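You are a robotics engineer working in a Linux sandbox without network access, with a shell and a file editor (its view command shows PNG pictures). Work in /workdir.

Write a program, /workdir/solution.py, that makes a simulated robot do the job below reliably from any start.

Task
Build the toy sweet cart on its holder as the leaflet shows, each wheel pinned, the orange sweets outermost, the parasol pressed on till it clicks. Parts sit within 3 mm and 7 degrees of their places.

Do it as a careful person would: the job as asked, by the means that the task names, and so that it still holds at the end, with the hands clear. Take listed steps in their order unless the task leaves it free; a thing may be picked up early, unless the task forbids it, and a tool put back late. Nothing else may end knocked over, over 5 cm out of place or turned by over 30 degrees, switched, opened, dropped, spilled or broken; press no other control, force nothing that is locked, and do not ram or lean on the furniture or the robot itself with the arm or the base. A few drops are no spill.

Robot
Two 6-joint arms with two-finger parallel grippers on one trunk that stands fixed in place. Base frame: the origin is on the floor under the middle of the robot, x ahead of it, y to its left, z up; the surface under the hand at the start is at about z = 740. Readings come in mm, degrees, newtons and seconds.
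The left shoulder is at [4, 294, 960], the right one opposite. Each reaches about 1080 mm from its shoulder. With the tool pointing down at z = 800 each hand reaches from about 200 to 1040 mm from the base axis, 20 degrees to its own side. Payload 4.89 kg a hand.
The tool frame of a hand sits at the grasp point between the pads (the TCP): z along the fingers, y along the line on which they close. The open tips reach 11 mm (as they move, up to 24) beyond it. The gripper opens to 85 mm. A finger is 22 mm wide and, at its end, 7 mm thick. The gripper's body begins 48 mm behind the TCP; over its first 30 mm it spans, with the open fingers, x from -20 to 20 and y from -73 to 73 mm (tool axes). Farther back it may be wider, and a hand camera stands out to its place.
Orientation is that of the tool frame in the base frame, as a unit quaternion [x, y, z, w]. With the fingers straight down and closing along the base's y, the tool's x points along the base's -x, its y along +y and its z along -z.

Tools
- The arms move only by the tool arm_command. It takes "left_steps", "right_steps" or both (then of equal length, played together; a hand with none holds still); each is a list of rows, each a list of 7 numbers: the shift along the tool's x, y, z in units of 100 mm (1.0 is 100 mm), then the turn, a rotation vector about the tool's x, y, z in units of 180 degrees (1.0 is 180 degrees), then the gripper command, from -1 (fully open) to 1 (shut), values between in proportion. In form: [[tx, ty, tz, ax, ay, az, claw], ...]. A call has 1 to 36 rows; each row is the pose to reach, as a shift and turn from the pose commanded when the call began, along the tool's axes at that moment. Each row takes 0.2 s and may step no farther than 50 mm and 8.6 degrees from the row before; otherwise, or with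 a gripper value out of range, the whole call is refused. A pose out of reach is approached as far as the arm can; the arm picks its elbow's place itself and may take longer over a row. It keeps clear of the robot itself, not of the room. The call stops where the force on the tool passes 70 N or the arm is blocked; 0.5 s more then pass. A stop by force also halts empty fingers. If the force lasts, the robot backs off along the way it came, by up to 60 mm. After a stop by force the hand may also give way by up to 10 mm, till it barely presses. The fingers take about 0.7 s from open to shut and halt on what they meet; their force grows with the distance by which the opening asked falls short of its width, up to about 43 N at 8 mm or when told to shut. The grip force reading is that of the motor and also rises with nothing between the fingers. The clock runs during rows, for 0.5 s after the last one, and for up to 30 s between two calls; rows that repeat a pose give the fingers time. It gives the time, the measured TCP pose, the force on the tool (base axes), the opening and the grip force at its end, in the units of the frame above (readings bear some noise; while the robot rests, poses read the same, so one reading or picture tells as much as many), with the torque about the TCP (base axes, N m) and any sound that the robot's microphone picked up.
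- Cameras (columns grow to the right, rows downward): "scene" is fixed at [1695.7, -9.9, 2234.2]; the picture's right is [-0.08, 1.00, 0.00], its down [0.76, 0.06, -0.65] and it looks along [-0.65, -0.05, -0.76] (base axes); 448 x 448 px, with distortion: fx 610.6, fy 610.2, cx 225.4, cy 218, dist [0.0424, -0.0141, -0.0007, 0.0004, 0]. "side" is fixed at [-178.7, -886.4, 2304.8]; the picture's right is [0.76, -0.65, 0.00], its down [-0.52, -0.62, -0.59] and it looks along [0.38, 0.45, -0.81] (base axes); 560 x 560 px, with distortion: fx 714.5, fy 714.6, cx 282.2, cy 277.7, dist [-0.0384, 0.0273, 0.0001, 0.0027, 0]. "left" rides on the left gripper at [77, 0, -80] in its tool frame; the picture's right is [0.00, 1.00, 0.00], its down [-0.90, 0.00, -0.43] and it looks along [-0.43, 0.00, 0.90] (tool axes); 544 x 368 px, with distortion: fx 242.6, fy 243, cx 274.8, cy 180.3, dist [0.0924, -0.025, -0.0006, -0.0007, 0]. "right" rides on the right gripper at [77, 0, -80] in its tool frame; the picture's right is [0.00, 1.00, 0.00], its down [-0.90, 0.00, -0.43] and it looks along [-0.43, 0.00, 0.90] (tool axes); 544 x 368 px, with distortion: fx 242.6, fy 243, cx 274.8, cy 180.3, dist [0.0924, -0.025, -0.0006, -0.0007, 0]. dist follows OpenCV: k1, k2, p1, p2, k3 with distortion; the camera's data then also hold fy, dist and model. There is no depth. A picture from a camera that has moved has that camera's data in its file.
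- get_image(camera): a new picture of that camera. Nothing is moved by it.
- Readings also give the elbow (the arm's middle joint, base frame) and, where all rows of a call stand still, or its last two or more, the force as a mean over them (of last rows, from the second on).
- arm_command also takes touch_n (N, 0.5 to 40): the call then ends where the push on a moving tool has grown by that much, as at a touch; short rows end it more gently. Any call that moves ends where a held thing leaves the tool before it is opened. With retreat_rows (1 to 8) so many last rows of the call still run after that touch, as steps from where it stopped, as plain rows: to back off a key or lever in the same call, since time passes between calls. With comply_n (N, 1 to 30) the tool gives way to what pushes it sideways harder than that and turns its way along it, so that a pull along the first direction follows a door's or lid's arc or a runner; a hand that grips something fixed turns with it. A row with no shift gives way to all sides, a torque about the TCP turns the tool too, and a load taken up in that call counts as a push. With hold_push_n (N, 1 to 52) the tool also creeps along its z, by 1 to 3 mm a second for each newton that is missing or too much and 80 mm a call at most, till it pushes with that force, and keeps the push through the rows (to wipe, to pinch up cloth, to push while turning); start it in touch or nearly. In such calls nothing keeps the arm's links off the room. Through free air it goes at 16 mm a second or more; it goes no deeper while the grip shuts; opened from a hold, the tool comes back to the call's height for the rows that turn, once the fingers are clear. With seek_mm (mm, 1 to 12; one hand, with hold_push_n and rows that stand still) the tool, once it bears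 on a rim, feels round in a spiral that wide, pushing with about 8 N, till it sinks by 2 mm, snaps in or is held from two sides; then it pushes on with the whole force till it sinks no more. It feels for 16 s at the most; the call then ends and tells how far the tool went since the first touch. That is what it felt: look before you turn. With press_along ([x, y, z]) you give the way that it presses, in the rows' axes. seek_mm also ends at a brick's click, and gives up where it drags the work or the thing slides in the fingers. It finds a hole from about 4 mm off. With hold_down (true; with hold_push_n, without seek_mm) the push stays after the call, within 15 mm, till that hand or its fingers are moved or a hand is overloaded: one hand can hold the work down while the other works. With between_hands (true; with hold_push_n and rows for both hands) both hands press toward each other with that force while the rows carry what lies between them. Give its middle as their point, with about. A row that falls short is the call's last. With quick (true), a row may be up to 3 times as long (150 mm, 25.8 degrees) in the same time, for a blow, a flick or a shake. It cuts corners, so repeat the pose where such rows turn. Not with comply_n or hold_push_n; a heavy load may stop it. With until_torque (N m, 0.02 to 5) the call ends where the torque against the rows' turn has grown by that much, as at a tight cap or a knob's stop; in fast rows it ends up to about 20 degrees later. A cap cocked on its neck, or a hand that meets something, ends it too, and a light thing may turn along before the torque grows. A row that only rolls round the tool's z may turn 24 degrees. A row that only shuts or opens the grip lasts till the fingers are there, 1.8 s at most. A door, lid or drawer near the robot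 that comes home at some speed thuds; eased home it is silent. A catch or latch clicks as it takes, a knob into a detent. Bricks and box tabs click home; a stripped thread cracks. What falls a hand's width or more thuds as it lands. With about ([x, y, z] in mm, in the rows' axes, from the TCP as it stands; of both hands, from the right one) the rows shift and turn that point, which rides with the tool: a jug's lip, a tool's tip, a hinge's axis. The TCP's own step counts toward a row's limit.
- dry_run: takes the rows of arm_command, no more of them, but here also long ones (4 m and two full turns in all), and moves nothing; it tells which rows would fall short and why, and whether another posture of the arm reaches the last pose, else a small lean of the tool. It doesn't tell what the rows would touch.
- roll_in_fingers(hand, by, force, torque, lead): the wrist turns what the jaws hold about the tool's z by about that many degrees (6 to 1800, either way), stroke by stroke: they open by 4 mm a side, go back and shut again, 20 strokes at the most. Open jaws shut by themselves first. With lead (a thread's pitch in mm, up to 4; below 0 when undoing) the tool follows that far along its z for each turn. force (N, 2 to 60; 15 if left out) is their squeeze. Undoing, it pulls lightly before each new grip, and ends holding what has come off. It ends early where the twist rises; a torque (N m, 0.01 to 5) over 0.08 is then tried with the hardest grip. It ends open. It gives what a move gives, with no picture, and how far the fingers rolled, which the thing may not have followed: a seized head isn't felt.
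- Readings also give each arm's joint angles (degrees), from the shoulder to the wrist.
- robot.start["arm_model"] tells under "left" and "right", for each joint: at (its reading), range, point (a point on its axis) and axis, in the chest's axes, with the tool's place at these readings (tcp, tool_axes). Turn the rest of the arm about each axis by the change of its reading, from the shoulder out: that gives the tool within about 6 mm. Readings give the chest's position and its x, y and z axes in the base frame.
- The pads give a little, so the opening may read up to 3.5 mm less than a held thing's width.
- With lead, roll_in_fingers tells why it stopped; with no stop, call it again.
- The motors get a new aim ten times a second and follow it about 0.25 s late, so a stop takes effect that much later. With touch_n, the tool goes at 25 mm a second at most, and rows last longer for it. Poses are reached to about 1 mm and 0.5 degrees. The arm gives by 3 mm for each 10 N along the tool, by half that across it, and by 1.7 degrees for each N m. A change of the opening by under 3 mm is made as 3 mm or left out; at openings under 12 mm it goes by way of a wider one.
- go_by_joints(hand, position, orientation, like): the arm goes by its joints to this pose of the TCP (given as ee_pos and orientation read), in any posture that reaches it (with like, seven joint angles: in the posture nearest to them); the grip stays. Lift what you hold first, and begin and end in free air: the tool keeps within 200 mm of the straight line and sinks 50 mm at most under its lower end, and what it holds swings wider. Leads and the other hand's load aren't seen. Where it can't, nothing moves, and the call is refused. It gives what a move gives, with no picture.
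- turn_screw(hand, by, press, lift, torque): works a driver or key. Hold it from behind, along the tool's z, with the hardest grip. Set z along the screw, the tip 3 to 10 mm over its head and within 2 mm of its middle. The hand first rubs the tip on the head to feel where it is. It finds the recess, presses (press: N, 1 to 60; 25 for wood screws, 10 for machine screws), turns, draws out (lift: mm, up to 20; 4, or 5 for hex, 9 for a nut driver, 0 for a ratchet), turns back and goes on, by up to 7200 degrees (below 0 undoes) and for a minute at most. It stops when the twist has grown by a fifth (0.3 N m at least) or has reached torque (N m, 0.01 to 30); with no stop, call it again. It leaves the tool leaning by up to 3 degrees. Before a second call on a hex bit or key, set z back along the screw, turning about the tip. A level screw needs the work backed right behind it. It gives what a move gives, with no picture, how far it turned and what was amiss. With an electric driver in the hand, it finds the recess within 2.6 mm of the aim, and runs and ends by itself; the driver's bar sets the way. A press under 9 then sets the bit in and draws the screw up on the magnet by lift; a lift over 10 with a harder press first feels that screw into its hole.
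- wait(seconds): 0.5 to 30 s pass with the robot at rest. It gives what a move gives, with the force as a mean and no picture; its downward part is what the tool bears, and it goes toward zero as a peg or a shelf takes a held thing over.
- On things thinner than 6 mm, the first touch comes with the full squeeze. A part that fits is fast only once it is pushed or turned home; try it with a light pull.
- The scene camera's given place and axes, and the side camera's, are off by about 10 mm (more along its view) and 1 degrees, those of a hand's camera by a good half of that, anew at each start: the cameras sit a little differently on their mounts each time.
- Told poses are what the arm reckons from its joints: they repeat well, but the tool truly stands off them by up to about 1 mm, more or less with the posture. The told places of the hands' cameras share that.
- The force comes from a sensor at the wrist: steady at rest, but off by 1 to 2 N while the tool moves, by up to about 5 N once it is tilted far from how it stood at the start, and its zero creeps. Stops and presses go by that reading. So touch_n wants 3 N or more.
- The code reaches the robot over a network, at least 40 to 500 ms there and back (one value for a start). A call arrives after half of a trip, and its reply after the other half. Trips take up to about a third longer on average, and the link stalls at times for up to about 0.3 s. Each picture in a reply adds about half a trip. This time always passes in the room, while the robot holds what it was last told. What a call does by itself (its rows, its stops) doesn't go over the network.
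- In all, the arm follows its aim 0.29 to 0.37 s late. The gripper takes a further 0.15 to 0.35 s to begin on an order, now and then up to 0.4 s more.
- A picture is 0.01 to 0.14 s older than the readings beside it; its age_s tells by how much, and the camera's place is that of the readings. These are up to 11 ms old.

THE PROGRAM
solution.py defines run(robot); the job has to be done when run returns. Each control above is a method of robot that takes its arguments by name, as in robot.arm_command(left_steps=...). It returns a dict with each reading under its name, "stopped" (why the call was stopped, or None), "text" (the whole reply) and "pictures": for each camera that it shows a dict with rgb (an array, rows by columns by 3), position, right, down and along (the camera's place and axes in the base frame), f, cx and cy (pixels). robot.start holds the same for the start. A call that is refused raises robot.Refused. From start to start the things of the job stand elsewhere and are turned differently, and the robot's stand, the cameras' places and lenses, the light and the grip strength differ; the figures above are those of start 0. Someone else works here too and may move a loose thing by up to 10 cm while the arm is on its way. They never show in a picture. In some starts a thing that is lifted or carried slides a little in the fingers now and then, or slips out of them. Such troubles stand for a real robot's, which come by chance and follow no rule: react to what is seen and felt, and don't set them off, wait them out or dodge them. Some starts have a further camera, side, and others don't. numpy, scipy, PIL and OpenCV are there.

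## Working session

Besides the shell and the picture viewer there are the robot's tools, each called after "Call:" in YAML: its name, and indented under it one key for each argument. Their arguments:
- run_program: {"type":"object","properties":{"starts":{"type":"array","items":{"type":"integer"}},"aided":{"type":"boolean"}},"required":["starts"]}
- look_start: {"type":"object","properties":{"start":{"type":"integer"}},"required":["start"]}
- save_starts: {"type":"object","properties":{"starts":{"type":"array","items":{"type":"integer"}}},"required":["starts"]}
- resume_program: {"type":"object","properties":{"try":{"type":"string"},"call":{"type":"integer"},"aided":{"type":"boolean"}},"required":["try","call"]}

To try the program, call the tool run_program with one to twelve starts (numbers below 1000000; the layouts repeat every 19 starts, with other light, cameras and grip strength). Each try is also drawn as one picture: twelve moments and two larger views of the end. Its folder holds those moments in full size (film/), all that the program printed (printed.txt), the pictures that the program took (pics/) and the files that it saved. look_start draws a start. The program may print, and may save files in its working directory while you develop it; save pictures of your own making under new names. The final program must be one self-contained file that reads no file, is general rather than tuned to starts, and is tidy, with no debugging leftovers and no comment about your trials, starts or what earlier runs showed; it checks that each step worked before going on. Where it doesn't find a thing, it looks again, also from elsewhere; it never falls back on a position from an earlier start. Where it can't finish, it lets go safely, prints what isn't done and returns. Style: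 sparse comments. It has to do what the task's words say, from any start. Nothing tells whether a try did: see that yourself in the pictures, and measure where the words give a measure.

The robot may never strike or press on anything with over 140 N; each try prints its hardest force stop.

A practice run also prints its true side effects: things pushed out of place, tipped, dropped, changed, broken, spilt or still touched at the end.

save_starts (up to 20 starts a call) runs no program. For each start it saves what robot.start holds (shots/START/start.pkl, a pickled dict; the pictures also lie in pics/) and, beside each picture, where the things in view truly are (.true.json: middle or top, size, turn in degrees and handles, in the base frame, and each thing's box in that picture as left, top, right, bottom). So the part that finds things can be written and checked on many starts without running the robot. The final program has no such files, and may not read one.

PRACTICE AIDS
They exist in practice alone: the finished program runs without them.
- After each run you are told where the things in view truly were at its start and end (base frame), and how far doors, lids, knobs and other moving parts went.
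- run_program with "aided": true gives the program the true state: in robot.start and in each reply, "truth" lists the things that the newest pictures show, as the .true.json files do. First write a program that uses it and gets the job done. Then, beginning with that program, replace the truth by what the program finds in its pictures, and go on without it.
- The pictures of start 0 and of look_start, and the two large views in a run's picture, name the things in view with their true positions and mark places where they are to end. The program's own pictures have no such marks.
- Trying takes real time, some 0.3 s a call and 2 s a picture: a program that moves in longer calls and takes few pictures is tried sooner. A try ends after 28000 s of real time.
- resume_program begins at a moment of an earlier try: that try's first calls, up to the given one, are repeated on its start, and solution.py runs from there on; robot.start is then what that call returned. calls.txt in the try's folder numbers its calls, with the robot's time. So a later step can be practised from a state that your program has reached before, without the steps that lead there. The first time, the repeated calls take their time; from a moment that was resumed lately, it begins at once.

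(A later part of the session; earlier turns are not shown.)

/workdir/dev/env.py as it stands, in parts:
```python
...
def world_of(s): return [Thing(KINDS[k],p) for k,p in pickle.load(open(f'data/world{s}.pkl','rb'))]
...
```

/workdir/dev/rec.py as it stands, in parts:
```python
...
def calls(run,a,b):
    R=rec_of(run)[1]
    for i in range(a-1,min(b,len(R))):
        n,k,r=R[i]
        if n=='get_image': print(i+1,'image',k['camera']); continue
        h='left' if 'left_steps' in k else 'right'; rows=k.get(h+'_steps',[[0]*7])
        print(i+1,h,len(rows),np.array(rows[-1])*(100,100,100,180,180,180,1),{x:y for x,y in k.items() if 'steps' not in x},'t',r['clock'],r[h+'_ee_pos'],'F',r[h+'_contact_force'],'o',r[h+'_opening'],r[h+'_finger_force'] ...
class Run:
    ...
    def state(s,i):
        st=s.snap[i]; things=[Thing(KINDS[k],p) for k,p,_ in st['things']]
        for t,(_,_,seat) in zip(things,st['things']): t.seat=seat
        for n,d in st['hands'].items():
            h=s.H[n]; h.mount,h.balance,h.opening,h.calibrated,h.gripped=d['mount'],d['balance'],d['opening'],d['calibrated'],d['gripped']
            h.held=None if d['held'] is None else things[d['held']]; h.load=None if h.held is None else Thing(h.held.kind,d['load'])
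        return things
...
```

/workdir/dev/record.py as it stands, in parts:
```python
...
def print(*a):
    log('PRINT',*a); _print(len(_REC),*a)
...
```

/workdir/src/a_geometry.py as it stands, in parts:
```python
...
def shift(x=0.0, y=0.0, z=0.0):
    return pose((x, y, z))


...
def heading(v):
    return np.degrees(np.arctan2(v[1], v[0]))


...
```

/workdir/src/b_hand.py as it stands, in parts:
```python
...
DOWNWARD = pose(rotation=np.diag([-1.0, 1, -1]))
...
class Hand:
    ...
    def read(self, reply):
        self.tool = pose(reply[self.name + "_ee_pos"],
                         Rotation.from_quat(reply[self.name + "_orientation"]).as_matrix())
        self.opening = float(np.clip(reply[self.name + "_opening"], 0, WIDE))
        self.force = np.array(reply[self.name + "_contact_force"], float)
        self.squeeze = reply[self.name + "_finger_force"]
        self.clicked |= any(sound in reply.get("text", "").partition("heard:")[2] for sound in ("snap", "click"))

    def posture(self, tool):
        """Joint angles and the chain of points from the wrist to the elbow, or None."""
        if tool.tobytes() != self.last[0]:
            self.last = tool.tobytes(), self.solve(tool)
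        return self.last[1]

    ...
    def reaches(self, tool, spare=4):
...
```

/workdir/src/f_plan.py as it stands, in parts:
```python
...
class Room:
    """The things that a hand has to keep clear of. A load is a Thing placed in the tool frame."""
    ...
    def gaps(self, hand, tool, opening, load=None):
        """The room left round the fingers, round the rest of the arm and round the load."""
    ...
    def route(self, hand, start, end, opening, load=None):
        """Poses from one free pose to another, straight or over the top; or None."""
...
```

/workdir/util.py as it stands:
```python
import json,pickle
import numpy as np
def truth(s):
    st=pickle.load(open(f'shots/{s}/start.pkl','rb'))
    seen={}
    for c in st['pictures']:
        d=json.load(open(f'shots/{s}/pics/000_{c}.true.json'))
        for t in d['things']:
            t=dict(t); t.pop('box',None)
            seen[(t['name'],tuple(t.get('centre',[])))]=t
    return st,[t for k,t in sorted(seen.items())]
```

```bash
cd /workdir; cat dev/short.sh; cat dev/rec.py; cat dev/t_plan.py; ls runs/012_start27; head -60 runs/012_start27/log.txt | cut -c1-260
```

```text
#!/bin/bash
# usage: short.sh run from to [grep -v pattern]
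sed -e 's/stopped in row \([0-9]*\) ([a-z]* hand): the force on the tool changed by as much as was asked; the commanded pose now lies on the row.s line, as far along as the tool got/T\1/' -e 's/  */ /g' -e 's/\[ /[/g' runs/$1/log.txt | awk -v a=${2:-0} -v b=${3:-99999} '$1+0>=a && $1+0<=b' | grep -vE "${4:-^$}" | cut -c1-200
exec(open('/workdir/dev/env.py').read())
def rec_of(run):
    d=pickle.load(open(f'runs/{run}/rec.pkl','rb')); return d
def raw(r,cam=None):
    p=r['pictures'][cam or next(iter(r['pictures']))]; return dict(p,rgb=cv2.imdecode(p['rgb'],1))
def calls(run,a,b):
    R=rec_of(run)[1]
    for i in range(a-1,min(b,len(R))):
        n,k,r=R[i]
        if n=='get_image': print(i+1,'image',k['camera']); continue
        h='left' if 'left_steps' in k else 'right'; rows=k.get(h+'_steps',[[0]*7])
        print(i+1,h,len(rows),np.array(rows[-1])*(100,100,100,180,180,180,1),{x:y for x,y in k.items() if 'steps' not in x},'t',r['clock'],r[h+'_ee_pos'],'F',r[h+'_contact_force'],'o',r[h+'_opening'],r[h+'_finger_force'],(r['stopped'] or '')[:60],[l for l in r['text'].split('\n') if l.startswith('heard')])
class Run:
    def __init__(s,run):
        s.S,s.R=rec_of(run); s.snap=pickle.load(open(f'runs/{run}/snap.pkl','rb')); s.H={k:Hand(Fake(s.S),k) for k in('left','right')}
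    def state(s,i):
        st=s.snap[i]; things=[Thing(KINDS[k],p) for k,p,_ in st['things']]
        for t,(_,_,seat) in zip(things,st['things']): t.seat=seat
        for n,d in st['hands'].items():
            h=s.H[n]; h.mount,h.balance,h.opening,h.calibrated,h.gripped=d['mount'],d['balance'],d['opening'],d['calibrated'],d['gripped']
            h.held=None if d['held'] is None else things[d['held']]; h.load=None if h.held is None else Thing(h.held.kind,d['load'])
        return things
    def view(s,i):
        things=s.state(i); n,k,r=s.R[i-1]; return View(raw(r),s.H[k['camera']]),things
    def images(s,a=0,b=99999): return [i+1 for i,(n,k,r) in enumerate(s.R) if n=='get_image' and a<=i+1<=b]
def held_errors(run,thr=2.5):
    r=Run(run)
    for i in r.images():
        n,k,rep=r.R[i-1]; th=r.state(i); h=r.H[k['camera']]
        if h.held is None or 'truth' not in rep: continue
        v,th=r.view(i); P=v.tool@h.gripped; c=apply(P,h.held.shape.middle)
        c_=[(norm(np.array(t['centre'])-c),np.array(t['centre']),t) for t in rep['truth'] if TN.get(t['name']) is h.held.kind and 'centre' in t]
        if not c_: continue
        d,tc,t=min(c_,key=lambda x:x[0])
        if d>thr: print(run,i,h.held.kind.name,'true-belief base',tc-c,'tool',v.tool[:3,:3].T@(tc-c),'yaw',t.get('yaw'))
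exec(open('/workdir/dev/env.py').read())
def rehearse(hands,W,verbose=False):
    cart=W[0]; out=[]; steps=leaflet_steps()
    def do(m,tag=''):
        p=m.part; others=without(W,p); R=Room(others)
        g=[R.gaps(m.hand,st.tool,st.opening)[:2].min() for st in (m.take,m.leave)]
        load=Thing(p.kind,inv(m.take.grasp.tool))
        r=R.route(m.hand,moved(m.take.tool,m.take.rise+sum(m.take.loaded)),moved(m.leave.tool,m.leave.rise+sum(m.leave.loaded)),m.take.grasp.width,load)
        out.append('%s%s%s%s:%d/%d'%(tag if m.seat or tag else '~',p.kind.name[:2] if p.kind is not WHITE else 'ws',m.hand.name[0].upper(),'' if r else 'NOROUTE',g[0],angle_between(m.take.tool[:3,2],-Z)))
        if m.pushed: out.append('RAKE%s'%(m.push.round(),)); m.pushed.place=moved(m.pushed.place,m.push*.8); m2=Planner(hands,W).aside(p,takes=[(0,m.hand,m.take)],shunned=[m.pushed]); m=m2[1]
        p.place=m.leave.place
        if m.seat: p.seat,m.seat.part=m.seat,p
        else: p.asides+=1
    while (m:=Planner(hands,W).early_move(steps)): do(m,'^')
    for seats in steps:
        while (free:=[q for q in seats if q.part is None]):
            m=Planner(hands,W).next_move(free)
            if m: do(m)
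            else:
                q=free[0]; p=[p for p in W if p.kind is q.kind and p.seat is None][0]
                out.append('\n  FAIL %s %s %d'%(p.kind.name,tuple((p.centre-cart.place[:3,3])[:2].astype(int).tolist()),heading(p.place[:3,2 if p.kind.round else 0])))
                p.seat,q.part,p.place=q,p,cart.place@q.place
    return out
if __name__=='__main__':
  for s in list(eval(sys.argv[1]))[int(sys.argv[2])::2] if len(sys.argv)>2 else eval(sys.argv[1]):
    r=Fake(start_of(s)); hands=[Hand(r,k) for k in('left','right')]; t0=time.time()
    print(s,' '.join(rehearse(hands,world_of(s))),round(time.time()-t0),flush=True)
calls.txt
film
film.png
log.txt
pics
printed.txt
rec.pkl
snap.pkl
solution.py
21 cal (([ 2.69, -1.15, -5.77,  0.37,  0.08, -0.52, -6.2 ,  2.99,  0.22, -0.05,  0.  ,  0.49]), (0.4350143006818071), (1.1257697528503772), 7) [675.18 129.9  740.22]
48 cal (([ 7.37,  6.37, -1.88,  0.64, -0.05, -0.06, -0.27,  0.51,  0.22,  0.03, -0.02,  0.04]), (0.3169143854432053), (1.6095590442160936), 7) [674.92 130.41 740.22]
111 found white sweet [770.24 147.28 754.99] 0.811739065378114
118 found pin [634.09  -6.04 746.01] 1.0067890850270196
118 leaflet [((1.04), ([1043.7,  159.4,  874.8]))]
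118 bottle [((0.65), ([1007.1, -410.5,  872.5]))]
118 paint box [((0.97), ([1029.6,  651.6,  746.6]))]
118 big rack [((1.32), ([725.3, 389.8, 748.2]))]
118 small rack [((1.24), ([565.2, 375. , 751.5])), ((1.22), ([ 564.9, -114.7,  751.7]))]
118 block [((1.2), ([ 501.2, -258.7,  754.4]))]
118 parasol [((1.15), ([ 801.4, -229.5,  761.9]))]
118 pole [((0.92), ([ 501.6, -258.9,  807.9]))]
118 wheel [((1.11), ([796.4, -53.5, 767.8])), ((1.04), ([484.6,  96. , 767.9])), ((1.0), ([497.6, 234.2, 768.3])), ((0.86), ([503.9, 318.9, 767.6]))]
118 long board [((1.05), ([540. , 115.4, 756. ])), ((1.0), ([735.8, 544.6, 756.3]))]
118 short board [((1.08), ([876.2, 167.3, 755.9])), ((1.03), ([833.6, 449.9, 756.1]))]
118 orange sweet [((1.2), ([635.6, 264.8, 761.5])), ((1.19), ([741.1, -24.4, 761.6]))]
118 white sweet [((1.2), ([809.3,  73.2, 762. ])), (0, ([770.2, 147.3, 755. ]))]
118 pin [((1.06), ([597.5,  38.3, 746.1])), ((1.03), ([560.1,  -4.6, 745.8])), ((0.94), ([ 664.7, -353.1,  745.5])), (0, ([634.1,  -6. , 746. ]))]
118 MOVE orange sweet left aside [-39. 134.  21.] [180. 140.  -0.] 0 0
118 PRINT The orange sweet: no free way.
124 found orange sweet [635.42 265.14 761.4 ] 1.2414500099028551
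124 MOVE orange sweet left aside [-39. 135.  21.] [180. 140.  -0.] 0 0
124 PRINT The orange sweet: no free way.
131 found orange sweet [635.33 265.27 761.81] 1.243697459911066
131 MOVE orange sweet left aside [-40. 135.  22.] [180. 140.  -0.] 20 20
131 PRINT The orange sweet: no free way.
137 found orange sweet [635.4  265.2  761.33] 1.2515215104084916
137 MOVE long board left rake [-135.  -15.   16.] [-67.  67.   1.] 40 40
137 PRINT The long board: no free way.
144 found long board [540.01 115.95 756.06] 1.1380656084245215
150 found orange sweet [635.45 265.17 761.45] 1.242520159394471
150 MOVE long board left rake [ 61. 414.  16.] [-67.  67.   1.] 40 40
150 PRINT The long board: no free way.
152 found long board [735.89 545.77 756.14] 1.0798541251116127
158 found orange sweet [635.39 265.12 761.38] 1.240399501425083
158 MOVE long board left rake [-135.  -14.   16.] [-67.  67.   1.] 40 40
158 PRINT The long board: no free way.
165 found long board [539.85 115.82 756.21] 1.1181157889486906
172 found orange sweet [635.33 265.15 761.73] 1.2295199846928795
172 MOVE long board left rake [ 61. 415.  16.] [ 25. 112.   1.] 20 20
172 PRINT The long board: no free way.
174 found long board [735.77 545.62 756.07] 1.0714690047033246
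180 found orange sweet [635.26 265.17 761.53] 1.241299274770271
180 MOVE long board left rake [-135.  -15.   16.] [-67.  67.   1.] 40 40
180 PRINT The long board: no free way.
187 found long board [539.97 115.87 756.  ] 1.1082460246523644
194 found orange sweet [635.39 265.22 761.36] 1.2251363653483154
194 MOVE long board left rake [ 61. 415.  16.] [-67.  67.   1.] 40 40
194 PRINT The long board: no free way.
196 found long board [735.43 545.16 756.1 ] 1.0539805030330096
202 found orange sweet [635.32 265.17 761.73] 1.2242208154807483
202 MOVE long board left rake [-135.  -15.   16.] [ 25. 112.   1.] 20 20
202 PRINT The long board: no free way.
209 found long board [539.85 115.77 755.98] 1.1159094191404004
216 found orange sweet [635.42 265.31 761.63] 1.231736251871268
216 MOVE long board left rake [ 61. 415.  16.] [-67.  67.   1.] 40 40
216 PRINT The long board: no free way.
218 found long board [735.6  545.72 756.13] 1.0721022616760678
224 found orange sweet [635.48 265.18 761.72] 1.257895211433736
224 MOVE long board left rake [-135.  -15.   16.] [ 25. 112.   1.] 20 20
```

```bash
cd /workdir; grep -v "^.*chassis \[" runs/012_start25/log.txt | tail -90 | cut -c1-240
```

```text
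392 MOVE short board left seat [184.  71.  17.] [92.  0. 72.] 0 0
398 take [ 0.66 -0.33  0.16 -0.11 -0.02  0.28] 0.81 75
400 grip 8.8 18.8 [-0.16  0.25 -0.03  0.18 -0.05 -0.22] [-0.2  0.7  0.5]
404 load [ 0.06  0.06  0.06  0.46  0.23 -0.3 ] 0.78 31 [(0.69), (0.53)]
406 load [ 0.04  0.12  0.09  0.4   0.24 -0.29] 0.84 31 [(0.75), (0.57)]
406 line [ 0.9  -1.1   0.27  0.34 -0.33 -0.04]
408 poke [0. 0. 0.] 0.41 [0.6 0.1 1.5] [ 0.05  0.01 -0.41  0.25 -0.16 -0.03]
411 seated short board [-0.04 -0.04  0.72  1.06 -0.29  0.15] 0.86 71
411 MOVE short board left seat [180. 420.  16.] [-92.  -0.  72.] 0 0
416 take [-0.4  -0.07  0.31  0.02 -0.01  0.14] 0.88 76
418 grip 9.1 18.4 [ 0.51  0.51  0.07 -0.37  0.1  -0.  ] [ 0.  -0.1  0.4]
422 load [ 0.61  0.06  0.03  0.04 -0.01  0.03] 0.69 31 [(0.84), (0.76)]
424 load [ 0.61  0.03  0.03  0.07  0.01 -0.01] 0.69 31 [(0.85), (0.8)]
424 SLID short board [ 0.1  -0.23 -2.97]
424 line [ 0.65 -0.6   3.93 -0.27 -0.21 -0.04]
426 load [ 0.    0.04  0.08  0.15 -0.03 -0.14] 0.84 31 [(0.76), (0.6)]
426 line [-0.66  0.62  0.48  0.45 -0.04 -0.07]
428 poke [ 0. -0.  0.] 0.36 [-0.9 -0.8  0.6] [-0.28 -0.26 -0.36  0.06 -0.02 -0.17]
431 seated short board [ 0.   -0.03  0.46  0.75 -0.09  0.06] 0.83 70
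431 MOVE orange sweet right seat [-150. -123.   22.] [-64.  -0.  72.] 20 20
437 take [ 0.    0.63 -0.    0.    0.    0.  ] 0.78 53
439 grip 29.7 17.3 [ 0.23  0.7  -0.21  0.02 -0.02  0.08] [-0.9 -0.8  0.9]
443 load [ 0.38 -0.03  0.    0.11  0.15 -0.1 ] 0.18 43 [(0.22), (0.23)]
445 load [ 0.57  0.05  0.01  0.44  0.08 -0.55] 0.2 43 [(0.33), (0.35)]
445 line [ 0.83  0.    0.48  0.62  0.01 -0.  ]
447 poke [-0.  0. -0.] 0.13 [-0.7  0.3  0.4] [ 0.38 -0.44 -0.01  0.03  0.13  0.05]
450 seated orange sweet [ 0.35 -0.17 -0.05  0.34  0.52 -0.  ] 0.56 53
450 MOVE orange sweet left seat [-180.   20.   21.] [64.  0. 72.] 20 20
457 take [-0.38 -0.05 -0.17 -0.   -0.   -0.  ] 0.62 53
459 grip 30.1 18.2 [ 0.62 -0.32 -0.43 -0.04  0.16  0.14] [-0.5  0.5  1.7]
463 load [-0.04 -0.07  0.03 -0.01  0.02 -0.1 ] 0.28 41 [(0.35), (0.34)]
465 load [ 0.3  -0.21  0.03  0.14  0.06 -0.05] 0.23 40 [(0.36), (0.4)]
465 line [-0.2   0.2   0.72  0.02  0.1   0.  ]
467 poke [0. 0. 0.] -0.14 [-0.2  0.1  0.6] [-0.13 -0.32  0.1   0.17 -0.14 -0.  ]
470 seated orange sweet [ 0.13 -0.12 -0.31  0.12 -0.05  0.  ] 0.58 53
470 MOVE white sweet right seat [ 159. -174.   22.] [30. -0. 72.] 0 0
476 take [-0.05  0.1   0.44 -0.02  0.07  0.  ] 0.89 61
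478 grip 28.7 17.6 [ 0.11 -0.84  0.92  0.49  0.03  0.05] [-0.4 -0.8  0.2]
482 load [-0.17 -0.01  0.    0.33  0.35 -0.93] 0.71 45 [(0.57), (0.28)]
484 load [-0.11 -0.1  -0.01 -0.44  0.1  -0.62] 0.86 43 [(0.59), (0.29)]
484 line [-0.47 -0.91 -0.2  -0.6   0.23  0.  ]
486 poke [0. 0. 0.] 1.01 [-0.7  0.   1.2] [ 0.22  0.15 -1.01 -0.22  0.09  0.04]
489 seated white sweet [ 0.06  0.15  0.41  0.01  0.79 -0.02] 0.81 46
489 MOVE white sweet right seat [  49. -216.   22.] [-30.  -0.  72.] 20 20
494 take [ 0.13 -0.03 -0.11 -0.02 -0.   -0.  ] 0.87 53
496 grip 29.7 17.7 [ 0.16 -0.19  0.81  0.19  0.15  0.14] [-0.1 -1.1  0.9]
500 load [ 0.61 -0.35 -0.   -1.87  0.82  0.85] 0.66 42 [(0.61), (0.46)]
502 load [ 0.58 -0.35 -0.01 -1.24  0.65  1.29] 0.69 42 [(0.58), (0.49)]
502 line [-0.71 -0.39  0.56  0.11  0.32  0.  ]
504 poke [0. 0. 0.] 5.98 [-0.2 -0.9  0.5] [ 2.26  0.23 -5.55  0.39  0.06  0.15]
506 poke [ 1.   -0.09  0.  ] 6.88 [-2.1  0.3  1.2] [ 1.89 -0.8  -6.6  -0.38 -0.07 -0.1 ]
508 poke [-1.    0.09 -0.  ] 5.68 [ 0.2 -1.2  0.1] [ 2.44 -0.16 -5.15  0.18  0.06 -0.  ]
510 poke [ 1.99 -0.18  0.  ] 7.78 [-0.4 -0.3  1.4] [ 0.31 -0.32 -8.13  0.18  0.06 -0.  ]
512 poke [-1.99  0.18 -0.  ] 7.08 [ 0.2 -0.5  0.5] [ 4.04 -0.4  -6.07 -0.27 -0.3  -0.08]
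514 poke [0.09 1.   0.  ] 6.97 [-0.5 -0.2  0.8] [ 2.61  1.4  -6.52  0.3   0.06  0.02]
516 poke [-0.09 -1.   -0.  ] 1.98 [-0.1 -0.1  0.1] [ 0.73 -0.86 -1.81 -0.25  0.17 -0.19]
519 seated white sweet [ 0.39  0.42  0.02 -0.29  0.57  0.  ] 0.88 54
519 MOVE long board left seat [-101.  460.   16.] [-0. 37. 72.] 20 20
525 take [ 0.09 -0.02  0.17  0.02 -0.01 -0.01] 0.89 136
527 grip 9.1 20.0 [-0.06 -0.47  0.08 -0.32  0.07  0.21] [0.4 0.7 1.2]
532 load [-0.32  0.04 -0.04 -0.19  0.97  0.06] 0.87 79 [(0.87), (0.75)]
534 load [ 0.    0.18  0.   -0.11  0.16  0.03] 0.91 81 [(0.92), (0.82)]
534 line [ 0.93  0.36  1.3   0.46  0.67 -0.07]
536 poke [-0.  0. -0.] 3.48 [ 0.4 -0.4  1.4] [ 1.59  0.29 -3.12  0.07 -0.06 -0.1 ]
537 push 8 3.28 [-0.4 -0.1  1.4] [ 0.58  0.19 -3.27 -0.12  0.06  0.33]
538 push 12 3.48 [0.2 0.  1.7] [ 1.59 -0.01 -3.12  0.07  0.17 -0.1 ]
539 push 12 3.38 [ 0.6 -0.2  0.8] [ 1.56  0.09 -3.03  0.07  0.17 -0.1 ]
540 PRINT The long board: it doesn't go in.
545 load [-0.41  0.2   0.05  0.02 -0.51 -0.11] 0.94 80 [(0.94), (0.93)]
550 down [-0.96 -0.63  0.27  0.05 -0.01 -0.27] 0.86 131
557 found long board [474.03 439.52 756.56] 1.2510836455932255
557 MOVE long board left seat [-101.  460.   16.] [-0. 37. 72.] 20 20
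563 take [ 0.09  0.03  0.02 -0.02  0.02  0.18] 0.84 140
565 grip 8.8 18.9 [-0.11  0.74  0.29 -0.25 -0.02 -0.17] [0.9 0.9 1.3]
570 load [-1.02  0.12 -0.03 -0.22  0.69  0.05] 0.86 76 [(0.8), (0.7)]
572 load [-0.78  0.16 -0.01 -0.23  0.15  0.06] 0.9 78 [(0.88), (0.83)]
572 line [-0.9  -1.14  0.82 -0.27 -0.4  -0.07]
574 poke [-0.  0. -0.] 0.54 [ 0.6 -0.1  0.5] [ 0.29  0.25 -0.47  0.29  0.2  -0.04]
577 seated long board [ 0.04 -0.56  0.18 -0.38 -0.49  0.03] 0.94 129
577 MOVE long board left seat [-187.  258.   16.] [  0. -37.  72.] 20 20
582 take [ 0.18  0.04  0.09  0.04 -0.08  0.22] 0.84 135
584 grip 8.8 18.8 [-0.33  0.34  0.11 -0.16 -0.01  0.19] [ 0.4  0.9 -0.5]
585 PRINT The long board: it slipped out.
593 found long board [373.41 236.77 745.22] 1.199935757921178
600 found long board [373.63 236.89 744.72] 1.178600466269364
607 found long board [373.45 236.75 744.88] 1.1815031004169527
607 PRINT Stopped: no way to fit a long board
608 PRINT Not done: the long board at [  0. -37.] on the cart.
608 PRINT Not done: the pole at [0. 0.] on the cart.
608 PRINT Not done: the parasol at [0. 0.] on the cart.
```

```bash
cd /workdir; export OMP_NUM_THREADS=1 OPENBLAS_NUM_THREADS=1; cat > /tmp/a.py <<'E'
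exec(open('/workdir/dev/rec.py').read())
calls('012_start27',105,140)
r=Run('012_start27')
for i in (118,124,131,137):
    th=r.state(i)
    rep=r.R[i-1][2]
    for j in range(i-1,0,-1):
        if r.R[j][0]=='arm_command': rep=r.R[j][2]; break
    for n,h in r.H.items():
        h.read(rep); h.aim=h.tool
        print(i,n,h.tool[:3,3],h.tool[:3,2],h.posture(h.tool)[0])
        room=Room(th,spare=0)
        print('  gaps',room.gaps(h,h.aim,h.opening),'route park',room.route(h,h.aim,shift(350, 580 * h.side, 1090) @ DOWNWARD,h.opening) is not None)
E
python3 /tmp/a.py 2>&1 | cut -c1-220
```

```text
105 right 14 [-64.16 -77.46  43.32 -50.36   0.06 -74.63  -1.  ] {} t 212.9 [741.3, -177.7, 894.0] F [0.8, 0.4, -1.4] o 85.1 0.1  []
106 image right
107 right 11 [ -67.12 -216.64   61.79   38.65  -10.91   46.06   -1.  ] {} t 228.2 [772.1, 55.0, 880.4] F [1.3, 1.6, 2.3] o 85.1 0.0  []
108 image right
109 right 8 [-14.37  -0.   -78.91  -0.    -0.    -0.    -1.  ] {} t 231.0 [772.0, 8.5, 945.3] F [1.8, 1.6, 1.7] o 85.1 0.0  []
110 right 18 [-95.89  91.55 192.49  86.24  -0.06  83.48  -1.  ] {} t 235.4 [680.4, 213.2, 880.2] F [1.6, -3.0, 0.8] o 85.1 0.1  []
111 image right
112 right 7 [ -78.98 -213.13   39.94    0.06   45.04   -0.03   -1.  ] {} t 245.2 [646.3, -13.1, 909.3] F [0.7, 0.1, 0.5] o 85.1 0.1  []
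113 image right
114 right 11 [ 66.84 -91.74  36.94 -24.46 -40.67 -56.47  -1.  ] {} t 248.7 [543.2, -60.0, 871.4] F [1.8, -0.3, 3.6] o 85.1 0.2  []
115 image right
116 right 7 [-14.37  -0.01 -78.91   0.     0.     0.    -1.  ] {} t 251.3 [503.3, -83.2, 936.2] F [1.8, 0.3, 3.4] o 85.1 0.0  []
117 right 14 [-72.86 -76.8  141.47 -57.93   9.25 -69.1   -1.  ] {} t 255.0 [672.2, -73.3, 890.1] F [1.1, 1.3, -0.5] o 85.1 0.1  []
118 image right
119 right 8 [-242.63 -137.17  144.71    0.02   16.07    0.05   -1.  ] {} t 261.7 [650.1, 240.3, 906.2] F [0.8, 0.8, -1.2] o 85.1 0.1  []
120 image right
121 right 14 [-23.42  70.04  22.38  39.62 -12.64  81.14  -1.  ] {} t 265.8 [574.9, 229.8, 892.3] F [2.3, 0.8, 1.9] o 85.1 0.0  []
122 image right
123 right 14 [-66.95 -15.98  26.    27.41  25.9   86.74  -1.  ] {} t 269.8 [643.7, 251.0, 908.1] F [0.3, 0.6, -0.1] o 85.1 0.0  []
124 image right
125 right 2 [ 0.31 -0.02 -0.05 -0.01  0.03  0.09 -1.  ] {} t 275.1 [643.7, 251.1, 908.2] F [0.4, 0.5, -0.1] o 85.1 0.1  []
126 image right
127 right 12 [ 65.36 -83.94  32.36 -24.49 -40.72 -56.26  -1.  ] {} t 278.8 [538.1, 265.6, 874.6] F [1.3, -2.0, 3.2] o 85.1 0.0  []
128 image right
129 right 7 [-14.36  -0.01 -78.92   0.    -0.     0.    -1.  ] {} t 281.4 [491.8, 265.7, 939.7] F [1.9, -0.8, 2.0] o 85.1 0.1  []
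130 right 14 [-65.99 -70.18 136.31 -57.88   9.29 -69.15  -1.  ] {} t 285.1 [635.7, 195.1, 893.2] F [-0.1, 1.6, 1.3] o 85.1 0.2  []
131 image right
132 right 4 [-41.35   0.21  11.53  -0.09  16.11  -0.01  -1.  ] {} t 290.8 [634.5, 235.6, 906.2] F [0.9, 0.3, 0.7] o 85.1 0.1  []
133 image right
134 right 13 [-23.76  69.7   22.36  39.53 -12.54  81.11  -1.  ] {} t 294.6 [565.9, 265.3, 892.5] F [2.0, -0.6, 2.1] o 85.1 0.1  []
135 image right
136 right 14 [-66.7  -16.13  25.93  27.43  25.91  86.84  -1.  ] {} t 298.7 [635.6, 248.8, 907.1] F [-0.1, 0.1, -0.1] o 85.1 0.1  []
137 image right
138 right 5 [-149.87  -95.13    2.47   -0.03    0.08   -0.11   -1.  ] {} t 306.8 [539.9, 99.1, 908.2] F [0.7, -0.1, 0.2] o 85.1 0.1  []
139 image right
140 right 15 [ 16.89 -96.95  33.14 -36.52 -35.21 -84.23  -1.  ] {} t 311.1 [443.1, 114.9, 875.2] F [1.9, -1.6, 3.5] o 85.1 0.1  []
118 left [ 350.3  579.6 1090.3] [ 0.  0. -1.] [-52.7  -26.45 117.72  91.34  89.91 -52.7 ]
  gaps [32. 32. 32.] route park True
118 right [672.2 -73.3 890.1] [-0.28  0.49 -0.83] [   7.84   37.87   79.57  102.98   58.65 -116.41]
  gaps [32. 32. 32.] route park False
124 left [ 350.2  579.8 1090.4] [ 0.  0. -1.] [-52.73 -26.45 117.7   91.33  89.91 -52.73]
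  gaps [32. 32. 32.] route park True
124 right [643.7 251.  908.1] [ 0.01 -0.02 -1.  ] [ 40.6   66.42  20.62  86.81  91.06 100.34]
  gaps [32. 32. 32.] route park False
131 left [ 350.2  579.7 1090.4] [ 0.  0. -1.] [-52.72 -26.45 117.71  91.32  89.91 -52.72]
  gaps [32. 32. 32.] route park True
131 right [635.7 195.1 893.2] [ 0.    0.56 -0.83] [ 29.46  45.43  74.85 139.08  60.76 -55.51]
  gaps [32. 32. 32.] route park False
137 left [ 350.3  579.3 1090.4] [ 0.  0. -1.] [-52.61 -26.51 117.76  91.41  89.98 -52.61]
  gaps [32. 32. 32.] route park True
137 right [635.6 248.8 907.1] [-0.   -0.02 -1.  ] [ 40.78  64.81  23.81  87.77  90.87 131.11]
  gaps [32. 32. 32.] route park False
```

```bash
cd /workdir; export OMP_NUM_THREADS=1 OPENBLAS_NUM_THREADS=1; cat >> /tmp/a.py <<'E'
h=r.H['right']; P=shift(350, 580 * h.side, 1090) @ DOWNWARD
print(room.gaps(h,P,85), h.reaches(P,0), room.middle, h.posture(P))
E
python3 /tmp/a.py 2>&1 | tail -8 | cut -c1-220; for s in $(seq 0 18); do python3 - <<E
exec(open('/workdir/dev/env.py').read())
print($s, world_of($s)[0].place[:3,3], heading(world_of($s)[0].place[:3,0]))
E
done
```

```text
  gaps [32. 32. 32.] route park True
137 right [635.6 248.8 907.1] [-0.   -0.02 -1.  ] [ 40.78  64.81  23.81  87.77  90.87 131.11]
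  gaps [32. 32. 32.] route park False
[32.  8. 32.] True 130.4068772145843 (array([-52.72, -26.35, 117.68,  91.34,  90.  , -52.72]), array([[ 350.  , -580.  , 1277.05],
       [ 350.  , -580.  , 1332.05],
       [ 289.45, -500.46, 1332.05],
       [ 182.88, -581.59, 1332.05],
       [ -54.45, -269.81, 1341.18]]))
0 [575.09 -70.16 740.13] 0.11518124796625864
1 [575.13  79.72 740.03] 0.043162227402071575
2 [625.01  80.84 739.81] 0.06799192310995984
3 [724.71  80.85 740.36] 0.11995852538535412
4 [625.6  -69.85 740.11] -0.04643174956711974
5 [575.41 -70.12 739.85] 0.10444539225329123
6 [575.59 -19.79 740.11] -0.09725362408827988
7 [625.04 -20.13 739.84] -0.07190098994187465
8 [675.49 129.96 740.22] 0.03766618577080039
9 [724.86  80.52 740.53] 0.0978511188231413
10 [724.64  30.17 740.64] 0.08626418439871034
11 [625.33 -19.57 740.18] -0.08094253276583506
12 [725.26 -19.85 740.09] -0.07728817932219541
13 [574.76 -70.02 740.1 ] 0.0408605098916756
14 [574.45  31.11 740.04] 0.11916378348290045
15 [724.73 -18.63 740.29] -0.01757930498410977
16 [674.62  79.33 740.09] -0.07493837317124383
17 [575.31  29.8  739.88] 0.05084131698770665
18 [626.41 -20.54 739.65] -0.011065766520170226
```

View /workdir/runs/012_start27/film.png

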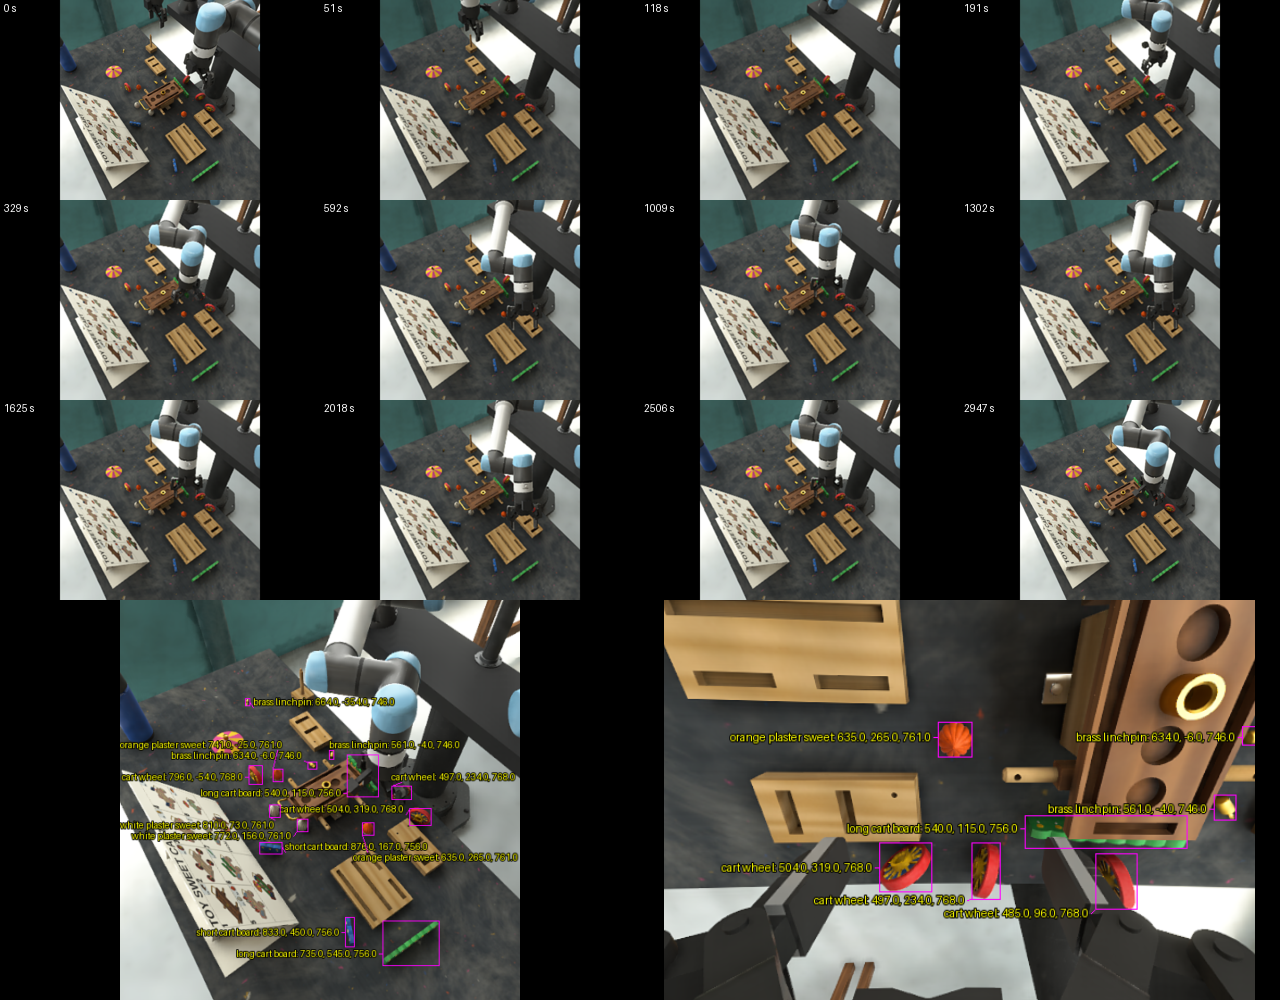

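```bash
cd /workdir; for d in runs/010_* runs/011_* runs/012_*; do [ $d = runs/012_start27 ] && continue; echo "== $d $(grep -c MOVE $d/log.txt) moves, last $(tail -1 $d/log.txt | cut -d' ' -f1)"; grep -E "PRINT|SLID|doubt|astray" $d/log.txt | cut -c1-130 | head -14; done
```

```text
== runs/010_start21 19 moves, last 481
87 PRINT SLID wheel [0.43 0.33 0.04 0.07 6.63 0.13]
== runs/010_start22 38 moves, last 
85 PRINT SLID pin [-3.23 -0.55 -0.02  0.06  1.57  0.16]
165 PRINT SLID wheel [ 0.61 -0.01  0.05  0.03  7.08  0.15]
349 PRINT The short board: it doesn't go in.
400 PRINT The short board: it doesn't go in.
518 PRINT The long board: no free way.
518 PRINT The long board: no free way.
518 PRINT The long board: no free way.
518 PRINT The long board: no free way.
518 PRINT The long board: no free way.
518 PRINT The long board: no free way.
518 PRINT The long board: no free way.
518 PRINT The long board: no free way.
518 PRINT The long board: no free way.
518 PRINT The long board: no free way.
== runs/010_start23 19 moves, last 526
220 PRINT The pin: it isn't in the fingers.
525 PRINT Stopped: no way to fit a pole
526 PRINT Not done: the pole at [0. 0.] on the cart.
526 PRINT Not done: the parasol at [0. 0.] on the cart.
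== runs/010_start24 24 moves, last 517
174 PRINT The pin: no free way.
== runs/010_start26 26 moves, last 599
89 PRINT The pin: it isn't in the fingers.
105 PRINT The pin: it isn't in the fingers.
122 PRINT The pin: the hand was stopped.
138 PRINT The pin: it isn't in the fingers.
520 PRINT The long board: the hand was stopped.
== runs/010_start30 21 moves, last 488
== runs/010_start32 22 moves, last 492
182 PRINT SLID pin [ 3.62  1.15  0.01  0.18 -5.49 -0.67]
== runs/010_start36 21 moves, last 477
207 PRINT SLID pin [-3.08  0.12  0.01 -0.01  2.    0.08]
== runs/011_start14  moves, last 
== runs/012_start19 23 moves, last 552
165 SLID wheel [-0.06 -0.02 -3.04]
== runs/012_start20 24 moves, last 537
399 SLID orange sweet [-0.14  0.19 -5.93]
== runs/012_start25 24 moves, last 608
202 astray [-4.64 -0.64  4.05  7.32 -0.16  0.08] 0.09 368
202 PRINT The wheel isn't in its seat.
342 PRINT The pin: it isn't in the fingers.
424 SLID short board [ 0.1  -0.23 -2.97]
540 PRINT The long board: it doesn't go in.
585 PRINT The long board: it slipped out.
607 PRINT Stopped: no way to fit a long board
608 PRINT Not done: the long board at [  0. -37.] on the cart.
608 PRINT Not done: the pole at [0. 0.] on the cart.
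608 PRINT Not done: the parasol at [0. 0.] on the cart.
== runs/012_start28 22 moves, last 507
60 doubt pin [643.35 120.89 746.26] 0.0 67
161 PRINT The pin: the hand was stopped.
== runs/012_start29 23 moves, last 533
== runs/012_start31 22 moves, last 519
65 doubt white sweet [ 770.63 -157.1   762.46] 0.0100315725231262 61
== runs/012_start33 27 moves, last 662
197 astray [-7.87  3.35  1.83  0.35 -5.36 -0.03] 0.09 366
197 PRINT The wheel isn't in its seat.
231 astray [  1.37  -0.75  -3.11  -3.69 -12.72   0.29] 0.11 356
231 PRINT The wheel isn't in its seat.
== runs/012_start34 23 moves, last 519
268 doubt pin [ 542.94 -121.45  746.26] 0.0 65
499 SLID parasol [-0.17  0.4  -6.06]
== runs/012_start35 23 moves, last 516
== runs/012_start37 25 moves, last 584
99 PRINT The pin: it isn't in the fingers.
217 PRINT The pin: it slipped out.
304 PRINT The pin: it slipped out.
== runs/012_start45 22 moves, last 518
121 SLID wheel [ 0.09  0.69 -5.89]grep: runs/011_start14/log.txt: No such file or directory
tail: cannot open 'runs/011_start14/log.txt' for reading: No such file or directory
grep: runs/011_start14/log.txt: No such file or directory
```

```bash
cd /workdir; dev/short.sh 012_start25 170 235 "chassis"; echo; dev/short.sh 012_start33 170 262 "chassis"
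```

```text
174 take [0.54 -0.15 0.1 -0.28 -0.07 1. ] 0.75 121
176 grip 56.0 18.0 [-0.32 -0.24 -0.25 0.21 0.2 0.15] [0. -1.6 0.7]
181 load [-0.95 -0.41 -0.01 0.05 0.42 0.2 ] 0.24 120 [(0.33), (0.33)]
183 load [-0.95 0.13 -0.01 -0.06 0.59 -0.18] 0.25 120 [(0.32), (0.28)]
183 line [-0.09 -1.35 1.35 0.27 -0.04 -0. ]
185 poke [-0. 0. 0.] 39.63 [-0.2 -0.1 -0.2] [-35.93 -0.45 -16.73 -0.03 -0.3 0.26]
187 poke [-0.01 0. -2. ] 38.73 [-0.6 -0.8 0.4] [-36.03 0.25 -14.35 0.25 -0.16 -0.26]
189 poke [0.01 -0. 2. ] 37.63 [-0.7 0.9 -0.2] [-33.57 -0.44 -17.08 -0.14 0.19 -0.01]
191 poke [-0.01 0. -4. ] 36.73 [0.1 0.2 -0.2] [-35.04 -0.75 -11.7 -0.14 0.19 -0.01]
192 push 8 -1.37 [-0.4 1. -1.6] [-0.55 0.51 4.5 0.42 -0.55 0.11]
195 seated wheel [0.06 0.24 0.37 -0.18 -0.62 -0. ] 0.05 112
202 seated wheel [0. -0.09 0.08 -0.02 -0.03 0. ] 0.02 109
202 seated wheel [-0.14 0.03 0.5 -0.73 0.08 -0. ] 0.05 128
202 seated wheel [0.09 -0.11 -0.34 0.03 -0.12 -0. ] 0.04 133
202 astray [-4.64 -0.64 4.05 7.32 -0.16 0.08] 0.09 368
202 PRINT The wheel isn't in its seat.
210 found wheel [648.33 38.14 750.83] 0.9386588617669805
210 MOVE long board left rake [140. 180. 16.] [145. 72. 1.] 20 20
216 take [0.09 0.25 0.23 0.02 0.04 0.01] 0.73 140
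218 grip 8.8 20.9 [-0.45 -0.14 -0.38 -0.02 0.06 0.07] [0.4 0.1 1.7]
222 load [-0.22 0.11 -0.05 -0.07 1.26 -0.11] 0.84 115 [(0.82), (0.58)]
225 rake False [-57.84 68.78 -0.1 ] [0.5 -1. 0.8]
230 load [-0.25 0.19 -0.05 -0.31 1.24 -0.06] 0.94 116 [(0.88), (0.83)]
235 down [-0.6 0.22 0.34 0.07 0. -0.38] 0.87 136

170 found pin [726.57 -37.5 746.38] 1.0459891652137632
170 MOVE wheel right seat [77. -207. 29.] [58. -66. 55.] 25 25
176 take [0.32 0.72 -0.34 0.06 -0.28 0.13] 0.76 119
178 grip 56.0 16.8 [-0.62 -0.41 -0.06 -0.08 0.04 -0.09] [-0.4 -0.7 -0.2]
182 load [0.12 0.32 0.07 0.09 -0.23 0.11] 0.58 115 [(0.72), (0.38)]
184 load [0.13 0.34 0.06 0.12 -0.5 0.24] 0.59 115 [(0.72), (0.32)]
184 line [-0.2 0.28 -0.83 0.17 -0.08 0. ]
186 poke [0. 0. 0.] 33.71 [0.1 0.2 -0.4] [-30.35 -0.26 -14.68 0.01 -0.04 0.08]
187 push 8 -4.49 [0.1 -0.1 -0.8] [3.61 0.19 2.86 -0.05 0.06 -0.02]
190 seated wheel [0.01 0.04 0.71 0.05 0.44 -0. ] 0.09 112
197 seated wheel [-0.09 0.15 -0.75 -0.02 -1.53 0. ] 0.13 111
197 seated wheel [0.01 0.02 -0.1 0. -0.16 -0. ] 0.02 123
197 seated wheel [-0.13 -0.27 0.07 0.1 -0.03 0. ] 0.02 146
197 astray [-7.87 3.35 1.83 0.35 -5.36 -0.03] 0.09 366
197 PRINT The wheel isn't in its seat.
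203 found wheel [633.92 -41.08 750.72] 1.0918587177421466
203 MOVE wheel left seat [281. 236. 28.] [58. 66. 55.] 25 25
210 take [-0.27 0.67 -0.01 0.35 0.11 1.12] 0.68 119
212 grip 56.0 16.7 [0.03 0.31 0.33 -0.28 -0.17 0.23] [0.3 0.7 1.4]
216 load [-0.19 -0.03 0.03 0.06 -0.76 0.11] 0.61 107 [(0.63), (0.35)]
218 load [-0.19 -0. 0.03 0.1 -0.74 0.2 ] 0.6 107 [(0.66), (0.35)]
218 line [-0.3 -0.13 0.76 0.32 0.17 0. ]
220 poke [0. 0. -0.] 35.48 [0.2 -0.1 -0.7] [-32.12 -0.85 -15.09 0.17 0.12 -0.2 ]
221 push 8 -4.12 [-0.4 0.9 -1.3] [3.39 0.46 2.44 -0.09 0.12 0.23]
224 seated wheel [-0.08 -0.48 0.65 0.86 -0. 0. ] 0.11 111
231 seated wheel [-0.11 -0.1 -0.26 0.5 1.01 -0. ] 0.11 108
231 seated wheel [0.07 -0.15 -0.58 1.09 0.03 0. ] 0.03 128
231 seated wheel [0.14 -0.11 -0.18 -0.01 -0.15 0. ] 0.03 145
231 astray [1.37 -0.75 -3.11 -3.69 -12.72 0.29] 0.11 356
231 PRINT The wheel isn't in its seat.
237 found wheel [641.29 101.58 751.07] 1.006304197694579
237 MOVE wheel left seat [-122. 402. 28.] [-58. 66. 55.] 25 25
243 take [-0.29 -0.41 0.2 -0.01 -0.21 -0.17] 0.78 120
245 grip 56.0 17.0 [0.04 -0.93 -0.17 -0.04 -0.1 -0.26] [0.6 -0.2 0.7]
249 load [0.15 0.02 0.03 0.04 -1.01 0.04] 0.63 105 [(0.62), (0.35)]
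251 load [0.14 0.01 0.03 0.03 -1.04 0.09] 0.65 105 [(0.66), (0.35)]
251 line [-0.17 0.46 1. 0.12 -0.1 -0. ]
253 poke [-0. 0. 0.] -0.75 [-0.5 0.9 0. ] [0.61 -0.04 0.45 0.02 -0.27 0.06]
256 seated wheel [-0.33 0.31 -0.13 0.01 1.37 -0. ] 0.81 93
256 MOVE wheel right seat [-113. -397. 28.] [-58. -66. 55.] 45 45
```

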